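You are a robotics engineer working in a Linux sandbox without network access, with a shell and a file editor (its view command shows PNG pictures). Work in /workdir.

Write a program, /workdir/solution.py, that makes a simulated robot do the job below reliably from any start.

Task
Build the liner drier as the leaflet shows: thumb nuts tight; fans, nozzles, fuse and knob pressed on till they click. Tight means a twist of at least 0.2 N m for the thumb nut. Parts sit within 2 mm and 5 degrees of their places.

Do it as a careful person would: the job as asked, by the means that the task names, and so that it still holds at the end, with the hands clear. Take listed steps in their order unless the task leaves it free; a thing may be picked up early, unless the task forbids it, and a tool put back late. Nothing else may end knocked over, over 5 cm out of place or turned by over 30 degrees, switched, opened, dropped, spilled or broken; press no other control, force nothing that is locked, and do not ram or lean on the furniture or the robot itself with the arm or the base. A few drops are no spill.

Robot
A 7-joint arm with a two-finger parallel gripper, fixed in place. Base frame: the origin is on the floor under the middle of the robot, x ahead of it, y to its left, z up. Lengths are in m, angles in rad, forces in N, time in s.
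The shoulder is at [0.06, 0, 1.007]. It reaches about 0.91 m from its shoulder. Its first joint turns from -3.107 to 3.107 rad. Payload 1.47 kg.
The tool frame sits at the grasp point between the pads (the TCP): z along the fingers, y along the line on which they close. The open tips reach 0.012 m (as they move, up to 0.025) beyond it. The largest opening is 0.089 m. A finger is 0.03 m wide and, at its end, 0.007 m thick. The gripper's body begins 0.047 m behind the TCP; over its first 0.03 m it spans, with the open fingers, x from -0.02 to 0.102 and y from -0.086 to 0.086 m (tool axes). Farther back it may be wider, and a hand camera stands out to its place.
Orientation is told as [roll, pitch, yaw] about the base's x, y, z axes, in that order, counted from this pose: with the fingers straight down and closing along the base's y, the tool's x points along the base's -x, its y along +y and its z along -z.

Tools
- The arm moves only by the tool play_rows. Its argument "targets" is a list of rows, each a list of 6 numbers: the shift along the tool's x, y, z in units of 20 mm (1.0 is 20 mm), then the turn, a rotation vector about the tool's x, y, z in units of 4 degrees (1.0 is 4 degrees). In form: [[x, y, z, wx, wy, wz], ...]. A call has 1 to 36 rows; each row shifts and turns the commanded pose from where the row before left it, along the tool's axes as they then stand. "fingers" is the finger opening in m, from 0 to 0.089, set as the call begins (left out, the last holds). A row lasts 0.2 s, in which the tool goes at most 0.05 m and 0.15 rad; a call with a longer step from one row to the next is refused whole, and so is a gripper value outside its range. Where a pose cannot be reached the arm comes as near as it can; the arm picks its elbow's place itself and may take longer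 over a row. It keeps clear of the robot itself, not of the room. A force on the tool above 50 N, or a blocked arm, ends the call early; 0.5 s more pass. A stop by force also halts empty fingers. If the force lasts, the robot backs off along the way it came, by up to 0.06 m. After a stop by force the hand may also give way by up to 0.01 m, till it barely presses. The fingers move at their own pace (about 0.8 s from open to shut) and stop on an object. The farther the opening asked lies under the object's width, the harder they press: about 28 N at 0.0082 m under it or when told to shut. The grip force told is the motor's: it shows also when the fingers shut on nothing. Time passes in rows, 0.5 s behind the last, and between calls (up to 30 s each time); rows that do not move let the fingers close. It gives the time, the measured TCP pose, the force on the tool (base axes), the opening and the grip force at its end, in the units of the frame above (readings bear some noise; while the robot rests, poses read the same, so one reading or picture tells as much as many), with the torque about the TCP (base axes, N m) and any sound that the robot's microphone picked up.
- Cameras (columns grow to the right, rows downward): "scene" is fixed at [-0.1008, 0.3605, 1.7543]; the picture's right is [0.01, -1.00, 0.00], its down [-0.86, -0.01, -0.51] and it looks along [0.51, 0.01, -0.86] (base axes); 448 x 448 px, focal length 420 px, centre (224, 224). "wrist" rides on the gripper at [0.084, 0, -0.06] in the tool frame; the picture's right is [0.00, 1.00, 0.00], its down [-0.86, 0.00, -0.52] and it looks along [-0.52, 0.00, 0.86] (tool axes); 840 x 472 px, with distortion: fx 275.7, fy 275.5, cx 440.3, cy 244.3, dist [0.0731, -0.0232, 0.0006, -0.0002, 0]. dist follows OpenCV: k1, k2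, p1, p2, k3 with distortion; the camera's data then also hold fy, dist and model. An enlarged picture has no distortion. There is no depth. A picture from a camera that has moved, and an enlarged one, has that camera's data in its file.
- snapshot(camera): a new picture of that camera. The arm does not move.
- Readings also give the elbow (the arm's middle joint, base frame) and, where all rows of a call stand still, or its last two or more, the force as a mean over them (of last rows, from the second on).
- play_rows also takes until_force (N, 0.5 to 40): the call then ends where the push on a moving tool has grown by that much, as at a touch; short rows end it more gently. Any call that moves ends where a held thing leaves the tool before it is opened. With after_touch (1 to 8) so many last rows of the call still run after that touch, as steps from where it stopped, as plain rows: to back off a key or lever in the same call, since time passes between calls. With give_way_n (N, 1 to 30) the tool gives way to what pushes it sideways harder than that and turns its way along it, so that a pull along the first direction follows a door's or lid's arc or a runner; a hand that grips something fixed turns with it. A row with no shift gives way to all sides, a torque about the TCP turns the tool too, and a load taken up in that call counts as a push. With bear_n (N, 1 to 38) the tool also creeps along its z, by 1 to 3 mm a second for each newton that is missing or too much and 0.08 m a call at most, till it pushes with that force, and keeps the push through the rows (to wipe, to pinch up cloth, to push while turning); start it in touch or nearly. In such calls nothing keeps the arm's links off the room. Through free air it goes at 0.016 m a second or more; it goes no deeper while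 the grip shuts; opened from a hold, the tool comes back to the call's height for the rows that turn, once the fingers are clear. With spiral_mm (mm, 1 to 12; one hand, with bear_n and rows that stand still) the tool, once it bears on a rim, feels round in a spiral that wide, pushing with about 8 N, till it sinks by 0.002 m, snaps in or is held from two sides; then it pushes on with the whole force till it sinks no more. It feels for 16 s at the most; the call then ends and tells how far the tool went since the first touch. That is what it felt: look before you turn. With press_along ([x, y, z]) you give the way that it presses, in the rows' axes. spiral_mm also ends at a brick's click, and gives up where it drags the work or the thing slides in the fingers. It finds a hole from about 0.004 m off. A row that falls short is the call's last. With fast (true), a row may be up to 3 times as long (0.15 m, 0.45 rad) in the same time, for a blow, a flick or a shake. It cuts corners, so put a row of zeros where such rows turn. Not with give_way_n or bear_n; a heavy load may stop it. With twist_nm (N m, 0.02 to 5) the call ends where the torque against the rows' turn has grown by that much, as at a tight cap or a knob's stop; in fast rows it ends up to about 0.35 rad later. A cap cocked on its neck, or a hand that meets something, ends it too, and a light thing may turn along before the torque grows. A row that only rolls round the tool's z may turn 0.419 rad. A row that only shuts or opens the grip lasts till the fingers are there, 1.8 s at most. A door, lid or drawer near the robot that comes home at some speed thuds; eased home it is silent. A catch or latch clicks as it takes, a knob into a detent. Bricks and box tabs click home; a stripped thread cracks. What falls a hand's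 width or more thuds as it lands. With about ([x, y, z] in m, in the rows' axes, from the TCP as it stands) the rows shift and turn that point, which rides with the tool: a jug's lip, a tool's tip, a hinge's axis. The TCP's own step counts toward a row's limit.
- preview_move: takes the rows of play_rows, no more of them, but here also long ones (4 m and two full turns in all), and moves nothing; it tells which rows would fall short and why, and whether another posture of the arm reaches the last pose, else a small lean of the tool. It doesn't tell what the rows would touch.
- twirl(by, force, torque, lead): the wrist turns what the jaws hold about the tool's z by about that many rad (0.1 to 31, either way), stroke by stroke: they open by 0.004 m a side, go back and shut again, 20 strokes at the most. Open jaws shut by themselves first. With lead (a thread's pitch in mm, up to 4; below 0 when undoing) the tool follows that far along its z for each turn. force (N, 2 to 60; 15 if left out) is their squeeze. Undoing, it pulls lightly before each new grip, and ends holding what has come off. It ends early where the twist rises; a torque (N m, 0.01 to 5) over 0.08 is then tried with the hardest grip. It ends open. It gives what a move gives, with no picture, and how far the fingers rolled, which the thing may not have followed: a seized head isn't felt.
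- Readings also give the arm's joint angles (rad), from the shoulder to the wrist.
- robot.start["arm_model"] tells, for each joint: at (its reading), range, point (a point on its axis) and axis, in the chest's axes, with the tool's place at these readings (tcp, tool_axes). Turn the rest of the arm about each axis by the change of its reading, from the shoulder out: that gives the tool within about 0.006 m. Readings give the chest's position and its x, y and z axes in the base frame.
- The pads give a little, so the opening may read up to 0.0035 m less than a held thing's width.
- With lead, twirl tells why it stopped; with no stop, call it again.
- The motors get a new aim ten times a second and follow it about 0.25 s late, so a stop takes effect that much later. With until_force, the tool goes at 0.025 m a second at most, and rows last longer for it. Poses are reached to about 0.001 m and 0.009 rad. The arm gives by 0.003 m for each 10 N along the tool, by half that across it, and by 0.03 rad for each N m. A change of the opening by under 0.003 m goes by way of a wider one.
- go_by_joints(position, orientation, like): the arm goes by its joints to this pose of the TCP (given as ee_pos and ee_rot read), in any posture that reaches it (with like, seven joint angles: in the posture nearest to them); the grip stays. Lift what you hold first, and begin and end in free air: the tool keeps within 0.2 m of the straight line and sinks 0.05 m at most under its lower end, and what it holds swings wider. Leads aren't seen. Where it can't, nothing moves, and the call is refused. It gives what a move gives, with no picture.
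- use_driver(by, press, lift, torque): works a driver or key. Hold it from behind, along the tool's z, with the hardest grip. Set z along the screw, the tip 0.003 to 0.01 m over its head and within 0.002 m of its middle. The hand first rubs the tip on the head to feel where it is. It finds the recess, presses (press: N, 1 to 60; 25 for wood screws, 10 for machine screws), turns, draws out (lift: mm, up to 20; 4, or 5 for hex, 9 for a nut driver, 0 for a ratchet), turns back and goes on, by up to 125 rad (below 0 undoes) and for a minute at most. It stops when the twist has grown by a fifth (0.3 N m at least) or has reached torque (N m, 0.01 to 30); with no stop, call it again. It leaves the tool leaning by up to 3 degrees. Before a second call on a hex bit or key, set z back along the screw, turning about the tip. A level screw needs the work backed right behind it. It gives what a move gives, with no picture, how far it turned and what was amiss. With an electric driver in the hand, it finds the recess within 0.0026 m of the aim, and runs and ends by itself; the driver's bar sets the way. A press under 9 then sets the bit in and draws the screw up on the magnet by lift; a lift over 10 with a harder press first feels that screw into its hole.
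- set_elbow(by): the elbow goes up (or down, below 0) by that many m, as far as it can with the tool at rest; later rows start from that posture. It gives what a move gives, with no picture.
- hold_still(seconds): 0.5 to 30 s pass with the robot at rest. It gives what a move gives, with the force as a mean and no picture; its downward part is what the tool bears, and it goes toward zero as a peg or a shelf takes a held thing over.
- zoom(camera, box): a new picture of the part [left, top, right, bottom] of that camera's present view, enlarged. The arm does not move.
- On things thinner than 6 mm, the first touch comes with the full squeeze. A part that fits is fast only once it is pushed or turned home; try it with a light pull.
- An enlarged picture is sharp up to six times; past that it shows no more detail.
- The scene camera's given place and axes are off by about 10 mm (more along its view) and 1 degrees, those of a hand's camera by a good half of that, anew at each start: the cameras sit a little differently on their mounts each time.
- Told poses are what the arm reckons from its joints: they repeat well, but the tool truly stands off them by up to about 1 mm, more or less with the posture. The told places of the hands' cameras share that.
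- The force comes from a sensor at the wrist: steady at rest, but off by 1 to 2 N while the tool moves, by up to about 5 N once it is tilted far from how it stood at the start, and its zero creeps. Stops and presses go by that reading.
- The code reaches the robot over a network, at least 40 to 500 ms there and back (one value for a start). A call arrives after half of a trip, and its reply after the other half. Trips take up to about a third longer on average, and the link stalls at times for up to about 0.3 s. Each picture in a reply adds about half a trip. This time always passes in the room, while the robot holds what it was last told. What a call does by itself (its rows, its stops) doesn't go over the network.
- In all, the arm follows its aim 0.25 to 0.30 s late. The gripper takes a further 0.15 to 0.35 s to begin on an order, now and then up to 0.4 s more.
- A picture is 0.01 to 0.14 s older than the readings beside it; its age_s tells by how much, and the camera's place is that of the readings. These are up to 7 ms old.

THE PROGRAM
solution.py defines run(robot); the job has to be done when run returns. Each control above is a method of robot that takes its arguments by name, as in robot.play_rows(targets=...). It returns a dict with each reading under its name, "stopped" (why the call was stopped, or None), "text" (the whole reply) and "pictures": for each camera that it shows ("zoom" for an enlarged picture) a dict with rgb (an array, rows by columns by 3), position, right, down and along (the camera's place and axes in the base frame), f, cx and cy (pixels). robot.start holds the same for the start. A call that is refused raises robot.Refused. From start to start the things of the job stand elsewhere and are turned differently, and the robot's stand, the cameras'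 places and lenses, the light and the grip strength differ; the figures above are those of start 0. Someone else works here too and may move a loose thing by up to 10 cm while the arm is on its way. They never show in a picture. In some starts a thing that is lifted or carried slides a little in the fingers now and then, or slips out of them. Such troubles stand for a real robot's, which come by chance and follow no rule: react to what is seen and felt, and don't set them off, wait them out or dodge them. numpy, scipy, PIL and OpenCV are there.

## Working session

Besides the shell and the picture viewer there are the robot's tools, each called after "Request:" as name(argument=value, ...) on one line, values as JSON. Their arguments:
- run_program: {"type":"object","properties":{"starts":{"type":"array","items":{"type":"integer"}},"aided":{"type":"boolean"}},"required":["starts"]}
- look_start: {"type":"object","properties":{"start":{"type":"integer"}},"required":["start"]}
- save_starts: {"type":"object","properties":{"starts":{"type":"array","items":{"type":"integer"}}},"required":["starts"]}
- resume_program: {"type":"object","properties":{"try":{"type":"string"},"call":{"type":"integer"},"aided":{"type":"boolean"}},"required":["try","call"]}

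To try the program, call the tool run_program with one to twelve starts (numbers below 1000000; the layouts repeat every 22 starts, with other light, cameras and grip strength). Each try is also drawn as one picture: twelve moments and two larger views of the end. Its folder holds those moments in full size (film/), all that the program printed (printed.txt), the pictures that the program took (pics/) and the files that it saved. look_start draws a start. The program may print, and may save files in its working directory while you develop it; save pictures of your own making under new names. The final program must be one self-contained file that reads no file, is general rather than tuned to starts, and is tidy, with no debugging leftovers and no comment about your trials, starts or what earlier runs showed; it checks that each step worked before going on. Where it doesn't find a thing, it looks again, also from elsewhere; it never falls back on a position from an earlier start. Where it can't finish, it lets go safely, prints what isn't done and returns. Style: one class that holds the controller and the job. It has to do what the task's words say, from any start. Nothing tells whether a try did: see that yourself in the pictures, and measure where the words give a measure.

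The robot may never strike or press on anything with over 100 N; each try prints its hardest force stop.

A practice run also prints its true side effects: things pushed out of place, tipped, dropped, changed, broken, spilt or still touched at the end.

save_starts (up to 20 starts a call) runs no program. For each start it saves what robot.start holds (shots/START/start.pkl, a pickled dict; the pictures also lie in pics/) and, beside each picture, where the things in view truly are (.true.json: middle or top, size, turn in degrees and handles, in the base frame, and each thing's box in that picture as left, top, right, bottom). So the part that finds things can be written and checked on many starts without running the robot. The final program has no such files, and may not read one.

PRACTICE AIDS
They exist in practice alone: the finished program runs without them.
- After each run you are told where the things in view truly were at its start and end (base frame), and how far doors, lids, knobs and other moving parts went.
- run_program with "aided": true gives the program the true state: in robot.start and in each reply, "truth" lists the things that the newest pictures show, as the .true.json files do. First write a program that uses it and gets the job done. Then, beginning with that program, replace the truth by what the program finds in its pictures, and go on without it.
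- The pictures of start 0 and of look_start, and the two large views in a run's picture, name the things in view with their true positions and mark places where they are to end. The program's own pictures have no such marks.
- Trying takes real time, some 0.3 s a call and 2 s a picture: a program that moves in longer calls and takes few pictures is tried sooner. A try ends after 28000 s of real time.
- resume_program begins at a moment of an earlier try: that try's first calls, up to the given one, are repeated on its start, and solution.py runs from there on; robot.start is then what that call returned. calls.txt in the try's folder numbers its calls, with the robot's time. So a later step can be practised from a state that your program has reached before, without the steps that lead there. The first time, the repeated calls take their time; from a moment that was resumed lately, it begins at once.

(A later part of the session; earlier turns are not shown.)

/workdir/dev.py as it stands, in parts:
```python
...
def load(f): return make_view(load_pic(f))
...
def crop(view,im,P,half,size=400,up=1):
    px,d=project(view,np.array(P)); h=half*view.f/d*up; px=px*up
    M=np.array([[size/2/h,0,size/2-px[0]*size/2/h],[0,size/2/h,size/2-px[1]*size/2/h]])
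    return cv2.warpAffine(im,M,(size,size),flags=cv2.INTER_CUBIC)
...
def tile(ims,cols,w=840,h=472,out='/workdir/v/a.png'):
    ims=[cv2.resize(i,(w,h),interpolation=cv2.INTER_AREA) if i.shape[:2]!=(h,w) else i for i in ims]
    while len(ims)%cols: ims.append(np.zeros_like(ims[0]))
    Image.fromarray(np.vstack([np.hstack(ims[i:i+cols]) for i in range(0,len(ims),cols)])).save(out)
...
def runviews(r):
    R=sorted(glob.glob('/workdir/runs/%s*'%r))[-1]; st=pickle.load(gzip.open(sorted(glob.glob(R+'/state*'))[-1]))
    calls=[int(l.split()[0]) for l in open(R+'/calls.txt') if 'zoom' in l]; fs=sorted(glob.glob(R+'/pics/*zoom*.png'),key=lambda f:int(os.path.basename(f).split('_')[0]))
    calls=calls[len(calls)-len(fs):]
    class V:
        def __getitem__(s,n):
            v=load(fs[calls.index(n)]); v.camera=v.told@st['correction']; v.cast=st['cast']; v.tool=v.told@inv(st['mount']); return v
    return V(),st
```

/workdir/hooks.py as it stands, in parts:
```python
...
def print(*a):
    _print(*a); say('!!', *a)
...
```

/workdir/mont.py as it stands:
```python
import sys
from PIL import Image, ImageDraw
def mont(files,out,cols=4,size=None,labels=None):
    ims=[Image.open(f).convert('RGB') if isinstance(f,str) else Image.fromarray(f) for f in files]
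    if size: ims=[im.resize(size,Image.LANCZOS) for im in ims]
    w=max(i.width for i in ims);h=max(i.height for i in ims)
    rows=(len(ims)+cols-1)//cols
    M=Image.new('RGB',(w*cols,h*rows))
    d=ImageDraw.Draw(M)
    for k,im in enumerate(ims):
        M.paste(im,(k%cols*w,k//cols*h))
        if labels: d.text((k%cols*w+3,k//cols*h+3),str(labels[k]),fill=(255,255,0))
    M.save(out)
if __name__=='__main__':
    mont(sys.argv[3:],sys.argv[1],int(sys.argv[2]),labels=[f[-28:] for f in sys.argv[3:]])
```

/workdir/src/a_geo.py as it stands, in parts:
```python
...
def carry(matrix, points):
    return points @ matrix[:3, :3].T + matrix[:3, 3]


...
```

View /workdir/runs/020_start33/film.png

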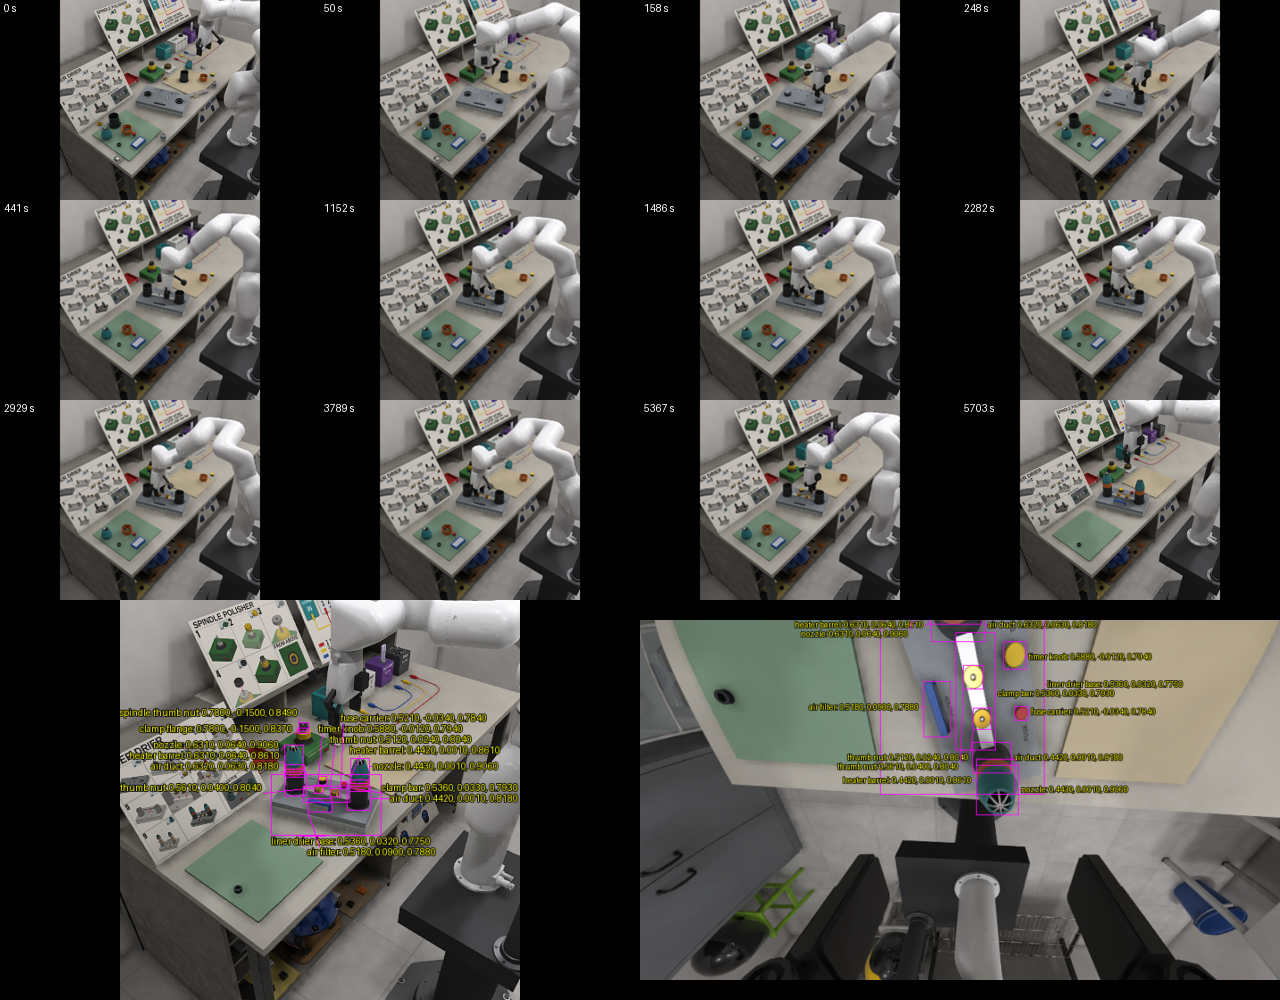

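```bash
cd /workdir && ./R 020_start33 228 239 16; echo; ./R 020_start33 283 320 50 | cut -c1-200; grep -m3 'twirl' runs/020_start33/full.txt | cut -c1-420; grep -E '^#(29[0-6]|30[7-9]) ' runs/020_start33/full.txt | cut -c1-420
```

```text
#228 play_ n1 p[512.3 24.4 840.3] F[-0.1 0.3 -0.2] w26.4 t368.4
#229 play_ n1 p[512.5 24.3 839.1] F[0. 0.2 -0.3] w26.4 t369.3
#230 play_ until_force=4 n14 p[511.6 24.5 830.2] F[-0.3 -0.1 0.5] w26.4 mF |row 14: touch t372.8
#231 play_ fingers=0.0354 n1 p[511.6 24.5 830.2] F[0. 0. 0.2] w35.5 t374.0
#232 play_ n1 p[511.6 24.5 833.4] F[0. 0.2 0. ] w35.5 t374.9
#233 play_ n1 p[510.9 23.7 833.4] F[-0.3 0.2 0.1] w35.5 t375.8
#234 play_ n1 p[511.4 23.9 833.2] F[-0.1 0. -0.1] w35.5 t376.6
#235 twirl by=30 force=15 torque=0.3 lead=1 n0 p[512.4 24.6 829.8] F[-0.4 0.2 0.1] w40.3 mF[-0.15, 0.15, 0.02] ||{'fingers rolled': 18.326, 'strokes': 7} t440.8
#236 twirl by=30 force=15 torque=0.3 lead=1 n0 p[511. 24.2 826.4] F[-0.2 0.4 0.3] w40.3 mF[-0.2, 0.32, 0.03] ||{'fingers rolled': 15.882, 'strokes': 6} t503.6
#237 twirl by=30 force=15 torque=0.3 lead=1 n0 p[511.9 24.4 826.3] F[-0.3 0.3 0.3] w40.3 mF[-0.24, 0.05, 0.11] |the twist at the wrist rose to the torque asked for|{'fing
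#238 play_ n4 p[510.7 24.6 876.5] F[-0.1 0.1 -0.2] w40.3 t539.7
   base [-0.08 0.19 0. ] [0.1 0.1 -0. ]
   inspect HOME thum share 0.54 [-0. 0.3 -0.2] tilt 1.0
   === step 8 thumb nut call 240 cpu 44
   plan 3.63 grip [10. 0. 31.] [0. 40. 0.] r0.65 lean 13

#283 play_ n1 p[562.9 41. 858.7] F[-0.4 0.2 -0.4] w25.9 t614.7
#284 play_ until_force=4 n5 p[561.6 41.1 840.4] F[-0.2 0.2 -0.4] w25.9 t616.3
#285 play_ until_force=4 n14 p[561.5 41. 835.8] F[-0.4 0.1 -0.1] w25.9 mF |row 8: touch t618.6
#286 play_ bear_n=8 spiral_mm=3 n8 p[560.4 40.1 823.9] F[-0.6 0.4 0.9] w25.9 mF[-2.56, -0.44, 6.49] |row 8: sank t626.1
#287 play_ fingers=0.035 n1 p[560.4 40. 823.9] F[-0.2 0.2 0.3] w35.2 t627.4
#288 play_ n1 p[559.6 39.5 827.2] F[-0.3 0.2 0.2] w35.5 t628.3
#289 play_ n1 p[560.5 40.2 826. ] F[-0.4 0.1 0.1] w35.2 t629.1
#290 play_ n1 p[559.8 39.4 826.1] F[-0.2 0.2 0.2] w35.2 t630.0
#291 twirl by=30 force=15 torque=0.3 lead=1 n0 p[561.1 40.2 826.1] F[-0.8 0.1 0.1] w39.2 mF[-0.45, 0.22, 0.08] ||{'fingers rolled': 18.675, 'strokes': 7} t694.8
#292 twirl by=30 force=15 torque=0.3 lead=1 n0 p[560.9 40.1 826. ] F[-0.2 0.3 0. ] w39.7 mF[-0.27, 0.23, 0.14] ||{'fingers rolled': 16.232, 'strokes': 6} t756.5
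#293 twirl by=30 force=15 torque=0.3 lead=1 n0 p[560.9 40.3 826.8] F[-0.3 0. 0.2] w39.7 mF[-0.33, 0.12, 0.14] ||{'fingers rolled': 15.708, 'strokes': 6} t818.0
#294 twirl by=30 force=15 torque=0.3 lead=1 n0 p[560.4 40.6 826.4] F[-0.4 0.1 0.1] w40.3 mF[-0.36, 0.09, 0.17] ||{'fingers rolled': 15.708, 'strokes': 6} t879.4
#295 twirl by=30 force=15 torque=0.3 lead=1 n0 p[560.5 39.9 827.2] F[-0.5 0.1 -0.2] w39.7 mF[-0.56, 0.23, 0.08] ||{'fingers rolled': 15.708, 'strokes': 6} t941.2
#296 twirl by=30 force=15 torque=0.3 lead=1 n0 p[559.7 40.7 828.4] F[-0.4 0. -0.1] w39.7 mF[-0.27, 0.0, 0.03] ||{'fingers rolled': 15.708, 'strokes': 6} t1003.6
#297 play_ n4 p[558.6 39.5 878.5] F[-0.4 0.1 -0.1] w39.7 t1005.1
   base [0.05 0.26 -0.42] [0. -0.1 -0. ]
   inspect HOME thum share 0.54 [-0.4 0.4 -0.8] tilt 1.7
   MAKE FAST 299
#300 play_ fingers=0.035 n22 p[559.8 40.3 896.1] F[-0.4 0.1 -0.1] w35.2 mF ||{'out of reach, approached as far as the arm can': 'row 7 (row 7: joint 7 at its end (1 is at
#301 set_e by=0.15 n0 p[559.1 40. 895.7] F[-0.7 0.2 -0.1] w35.2 t1008.9
#302 play_ until_force=20 n13 p[559.3 39.8 1020.5] F[-0.5 0. -0.2] w35.2 t1014.5
#303 go_by n0 p[478.8 33.7 1080.5] F[0. 0.2 0.1] w35.5 t1020.5
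   !! thumb nut: the arm didn't get where it was sent
   base [0.23 0.26 -0.03] [-0.1 -0. -0. ]
   inspect HOME thum share 0.55 [-0.2 0.3 -1.1] tilt 1.5
   MAKE FAST 305
#306 play_ fingers=0.035 n11 p[560.5 40.3 856.1] F[-0.4 0.1 0.1] w35.2 t1024.2
#307 play_ until_force=4 n8 p[560.9 40.6 826.1] F[-0.5 0. 0. ] w35.2 t1026.5
#308 twirl by=30 force=15 torque=0.25 lead=1 n0 p[560.8 40.7 826. ] F[-0.2 0.1 0.1] w40.8 mF[-0.39, -0.01, 0.07] ||{'fingers rolled': 19.897, 'strokes': 7} t1091.2
#309 twirl by=30 force=15 torque=0.25 lead=1 n0 p[560.7 39.7 826.5] F[-0.3 0.1 -0.1] w40.3 mF[-0.13, 0.24, -0.07] ||{'fingers rolled': 15.708, 'strokes': 6} t1152.1
#310 twirl by=30 force=15 torque=0.25 lead=1 n0 p[561.2 40.2 828. ] F[-0.6 0. 0. ] w39.7 mF[-0.39, -0.06, 0.12] ||{'fingers rolled': 15.708, 'strokes': 6} t1213.4
#311 twirl by=30 force=15 torque=0.25 lead=1 n0 p[560.3 39.9 828.9] F[-0.5 0.1 0.1] w40.3 mF[-0.42, 0.02, 0.08] ||{'fingers rolled': 15.708, 'strokes': 6} t1274.9
#312 twirl by=30 force=15 torque=0.25 lead=1 n0 p[560.2 39.7 830.6] F[-0.5 0. -0.2] w39.2 mF[-0.52, 0.2, 0.09] ||{'fingers rolled': 15.708, 'strokes': 6} t1336.4
#313 twirl by=30 force=15 torque=0.25 lead=1 n0 p[561.1 39.5 832.5] F[-0.6 -0.2 -0.3] w40.0 mF[-0.65, 0.0, -0.04] ||{'fingers rolled': 15.708, 'strokes': 6} t1398.7
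#314 play_ n4 p[560.3 38.5 882.9] F[-0.8 -0.2 -0.2] w40.0 t1400.2
   base [-0.04 0.34 -0.06] [0. -0.1 -0. ]
   inspect HOME thum share 0.52 [0.4 0.7 -0.1] tilt 1.3
   MAKE FAST 316
#317 play_ fingers=0.035 n23 p[560.6 40.5 896.5] F[-0.5 -0.1 0. ] w35.2 mF ||{'out of reach, approached as far as the arm can': 'row 8 (row 8: joint 7 at its end (1 is at
#318 set_e by=0.15 n0 p[560.4 39.7 896.1] F[-0.6 0.1 -0.2] w35.2 t1404.4
#319 play_ until_force=20 n13 p[561. 41.3 1018.9] F[-0.7 -0.1 -0.2] w35.2 t1410.0
#320 go_by n0 p[479. 34.2 1080.4] F[-0.5 0. 0. ] w35.2 t1416.0
   !! thumb nut: the arm didn't get where it was sent
   base [-0.06 0.4 -0.01] [-0.1 -0.1 -0. ]
   inspect HOME thum share 0.56 [0.4 0.5 -0.9] tilt 1.4
   MAKE FAST 322
#235 twirl by=30 force=15 torque=0.3 lead=1 n0 p[512.4 24.6 829.8] F[-0.4 0.2 0.1] w40.3 mF[-0.15, 0.15, 0.02] ||{'fingers rolled': 18.326, 'strokes': 7} t440.8 T[-0.07 -0.08  0.01] q[ 0.24  0.15 -0.19  2.29  0.06  0.69  2.62]
#236 twirl by=30 force=15 torque=0.3 lead=1 n0 p[511. 24.2 826.4] F[-0.2 0.4 0.3] w40.3 mF[-0.2, 0.32, 0.03] ||{'fingers rolled': 15.882, 'strokes': 6} t503.6 T[-0.08 -0.06  0.01] q[ 0.27  0.15 -0.22  2.31  0.05  0.67  2.81]
#237 twirl by=30 force=15 torque=0.3 lead=1 n0 p[511.9 24.4 826.3] F[-0.3 0.3 0.3] w40.3 mF[-0.24, 0.05, 0.11] |the twist at the wrist rose to the torque asked for|{'fingers rolled': 3.892, 'strokes': 4} t538.2 T[-0.06 -0.07  0.02] q[ 0.02  0.15  0.03  2.3  -0.01  0.67 -0.05]
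#290 play_ n1 p[559.8 39.4 826.1] F[-0.2 0.2 0.2] w35.2 t630.0 T[-0.06 -0.05  0.01] q[ 0.05  0.3   0.03  2.09 -0.02  0.76 -0.08]
#291 twirl by=30 force=15 torque=0.3 lead=1 n0 p[561.1 40.2 826.1] F[-0.8 0.1 0.1] w39.2 mF[-0.45, 0.22, 0.08] ||{'fingers rolled': 18.675, 'strokes': 7} t694.8 T[-0.03 -0.16  0.03] q[ 0.45  0.33 -0.39  2.08  0.18  0.77  2.76]
#292 twirl by=30 force=15 torque=0.3 lead=1 n0 p[560.9 40.1 826. ] F[-0.2 0.3 0. ] w39.7 mF[-0.27, 0.23, 0.14] ||{'fingers rolled': 16.232, 'strokes': 6} t756.5 T[-0.09 -0.06  0.02] q[ 0.89  0.45 -0.87  2.08  0.48  0.82  3.06]
#293 twirl by=30 force=15 torque=0.3 lead=1 n0 p[560.9 40.3 826.8] F[-0.3 0. 0.2] w39.7 mF[-0.33, 0.12, 0.14] ||{'fingers rolled': 15.708, 'strokes': 6} t818.0 T[-0.03 -0.08  0.02] q[ 0.93  0.47 -0.91  2.07  0.51  0.84  3.05]
#294 twirl by=30 force=15 torque=0.3 lead=1 n0 p[560.4 40.6 826.4] F[-0.4 0.1 0.1] w40.3 mF[-0.36, 0.09, 0.17] ||{'fingers rolled': 15.708, 'strokes': 6} t879.4 T[-0.04 -0.09  0.03] q[ 0.93  0.46 -0.91  2.08  0.51  0.82  3.06]
#295 twirl by=30 force=15 torque=0.3 lead=1 n0 p[560.5 39.9 827.2] F[-0.5 0.1 -0.2] w39.7 mF[-0.56, 0.23, 0.08] ||{'fingers rolled': 15.708, 'strokes': 6} t941.2 T[-0.03 -0.11  0.03] q[ 0.92  0.45 -0.89  2.09  0.52  0.81  3.06]
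#296 twirl by=30 force=15 torque=0.3 lead=1 n0 p[559.7 40.7 828.4] F[-0.4 0. -0.1] w39.7 mF[-0.27, 0.0, 0.03] ||{'fingers rolled': 15.708, 'strokes': 6} t1003.6 T[-0.03 -0.08  0.02] q[ 0.95  0.46 -0.93  2.09  0.53  0.82  3.06]
#307 play_ until_force=4 n8 p[560.9 40.6 826.1] F[-0.5 0. 0. ] w35.2 t1026.5 T[-0.03 -0.13  0.04] q[ 0.07  0.3   0.    2.09  0.01  0.75 -0.91]
#308 twirl by=30 force=15 torque=0.25 lead=1 n0 p[560.8 40.7 826. ] F[-0.2 0.1 0.1] w40.8 mF[-0.39, -0.01, 0.07] ||{'fingers rolled': 19.897, 'strokes': 7} t1091.2 T[-0.03 -0.05  0.03] q[ 0.71  0.37 -0.65  2.1   0.33  0.76  3.06]
#309 twirl by=30 force=15 torque=0.25 lead=1 n0 p[560.7 39.7 826.5] F[-0.3 0.1 -0.1] w40.3 mF[-0.13, 0.24, -0.07] ||{'fingers rolled': 15.708, 'strokes': 6} t1152.1 T[-0.05 -0.06  0.03] q[ 0.72  0.36 -0.67  2.1   0.34  0.76  3.06]
```

```bash
cd /workdir && cat > t34.py <<'E'
from dev import *
V,st=runviews('020_start33'); R='/workdir/runs/020_start33'
calls=[int(l.split()[0]) for l in open(R+'/calls.txt') if 'zoom' in l]
print([c for c in calls if 195<c<302])
base=st['site'][3]; ims=[]
s7=pickle.load(gzip.open(R+'/state07.pkl')); nuts=[p for k,p in s7['loose'] if k=='thumb nut']; print([p[:3,3] for p in nuts])
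def cr(n,P): v=V[n]; return crop(v,v.rgb,P,0.02,300)
def held(n): v=V[n]; return crop(v,v.rgb,carry(v.tool,Z*0.017),0.022,300)
for n in [c for c in calls if 195<c<284]:
    v=V[n]
    if v.f>900: 
        im=cv2.resize(v.rgb[:,184:656],(250,250)); cv2.putText(im,str(n),(3,20),0,.7,(255,0,255),2); ims.append(im)
ims=ims[:18]+[cv2.resize(cr(299,carry(base,np.array([x,0,0.0248]))),(250,250)) for x in (-0.026,0.026)]
tile(ims,5,250,250)
E
OMP_NUM_THREADS=1 python3 t34.py
```

```text
[197, 198, 200, 205, 207, 213, 214, 216, 221, 223, 224, 239, 240, 242, 243, 245, 251, 253, 255, 256, 258, 263, 265, 271, 272, 274, 279, 281, 282, 298, 299]
[array([0.7003, 0.3915, 0.74  ]), array([ 0.675 , -0.1714,  0.7492])]
```

View /workdir/v/a.png

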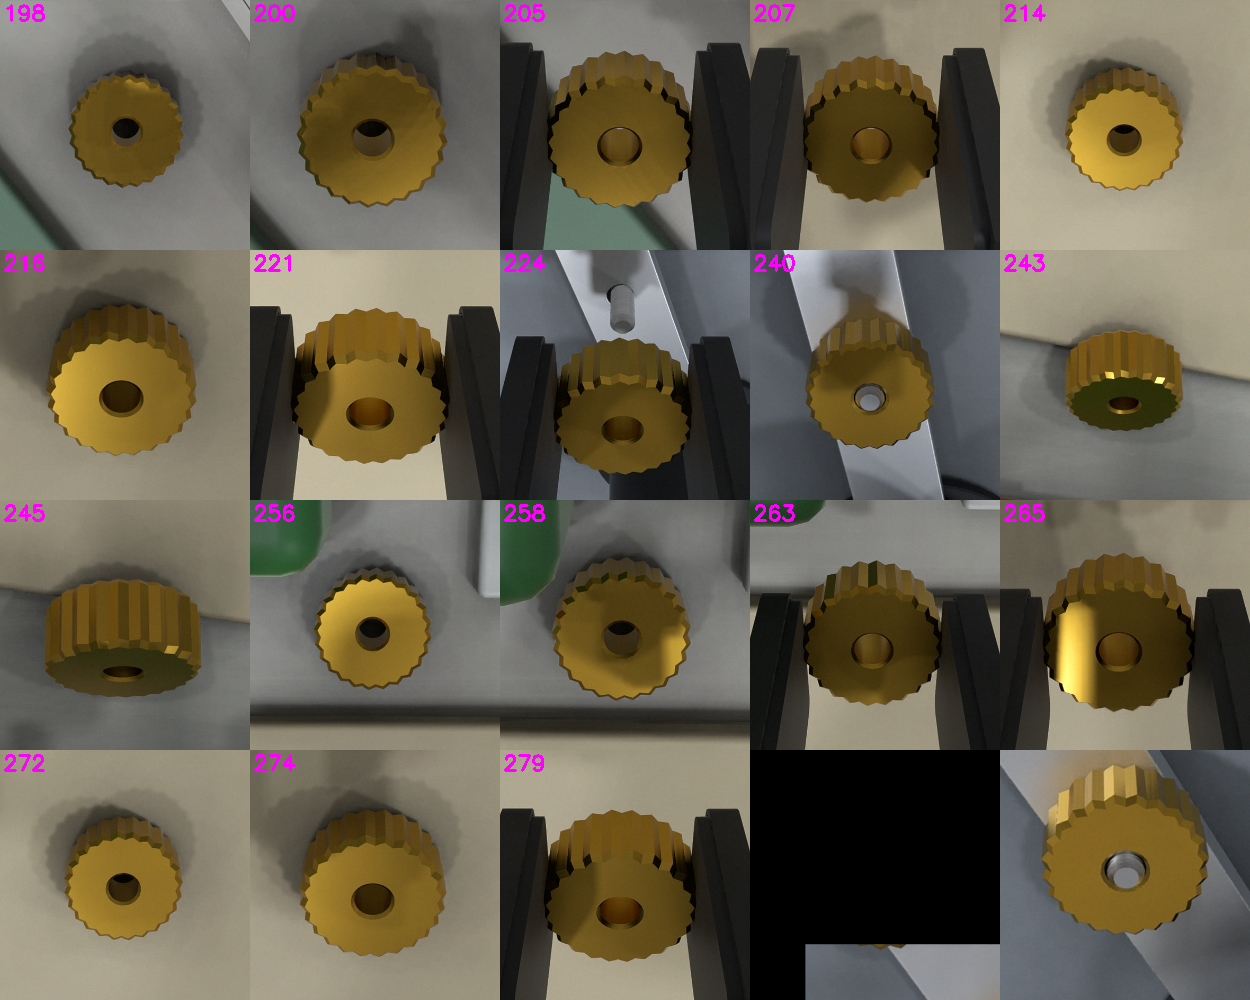

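```bash
cd /workdir; ls; wc -l src/*.py
```

```text
L
R
S
__pycache__
build.sh
dev.py
hooks.py
hooks2.py
lib0.py
lib1.py
m.py
mont.py
old_job.py
opts.py
pics
rect.py
runs
shots
solution.py
src
src_015
start0
t1.py
t10.py
t11.py
t12.py
t13.py
t14.py
t15.py
t16.py
t17.py
t18.py
t19.py
t2.py
t20.py
t21.py
t22.py
t23.py
t24.py
t25.py
t26.py
t27.py
t28.py
t29.py
t3.py
t30.py
t31.py
t32.py
t33.py
t34.py
t3b.py
t4.py
t5.py
t6.py
t7.py
t8.py
t9.py
v
  177 src/a_geo.py
  102 src/b_models.py
  113 src/c_fit.py
   69 src/d_arm.py
   93 src/e_map.py
  300 src/f_find.py
  265 src/g_plan.py
  651 src/h_job.py
 1770 total
```

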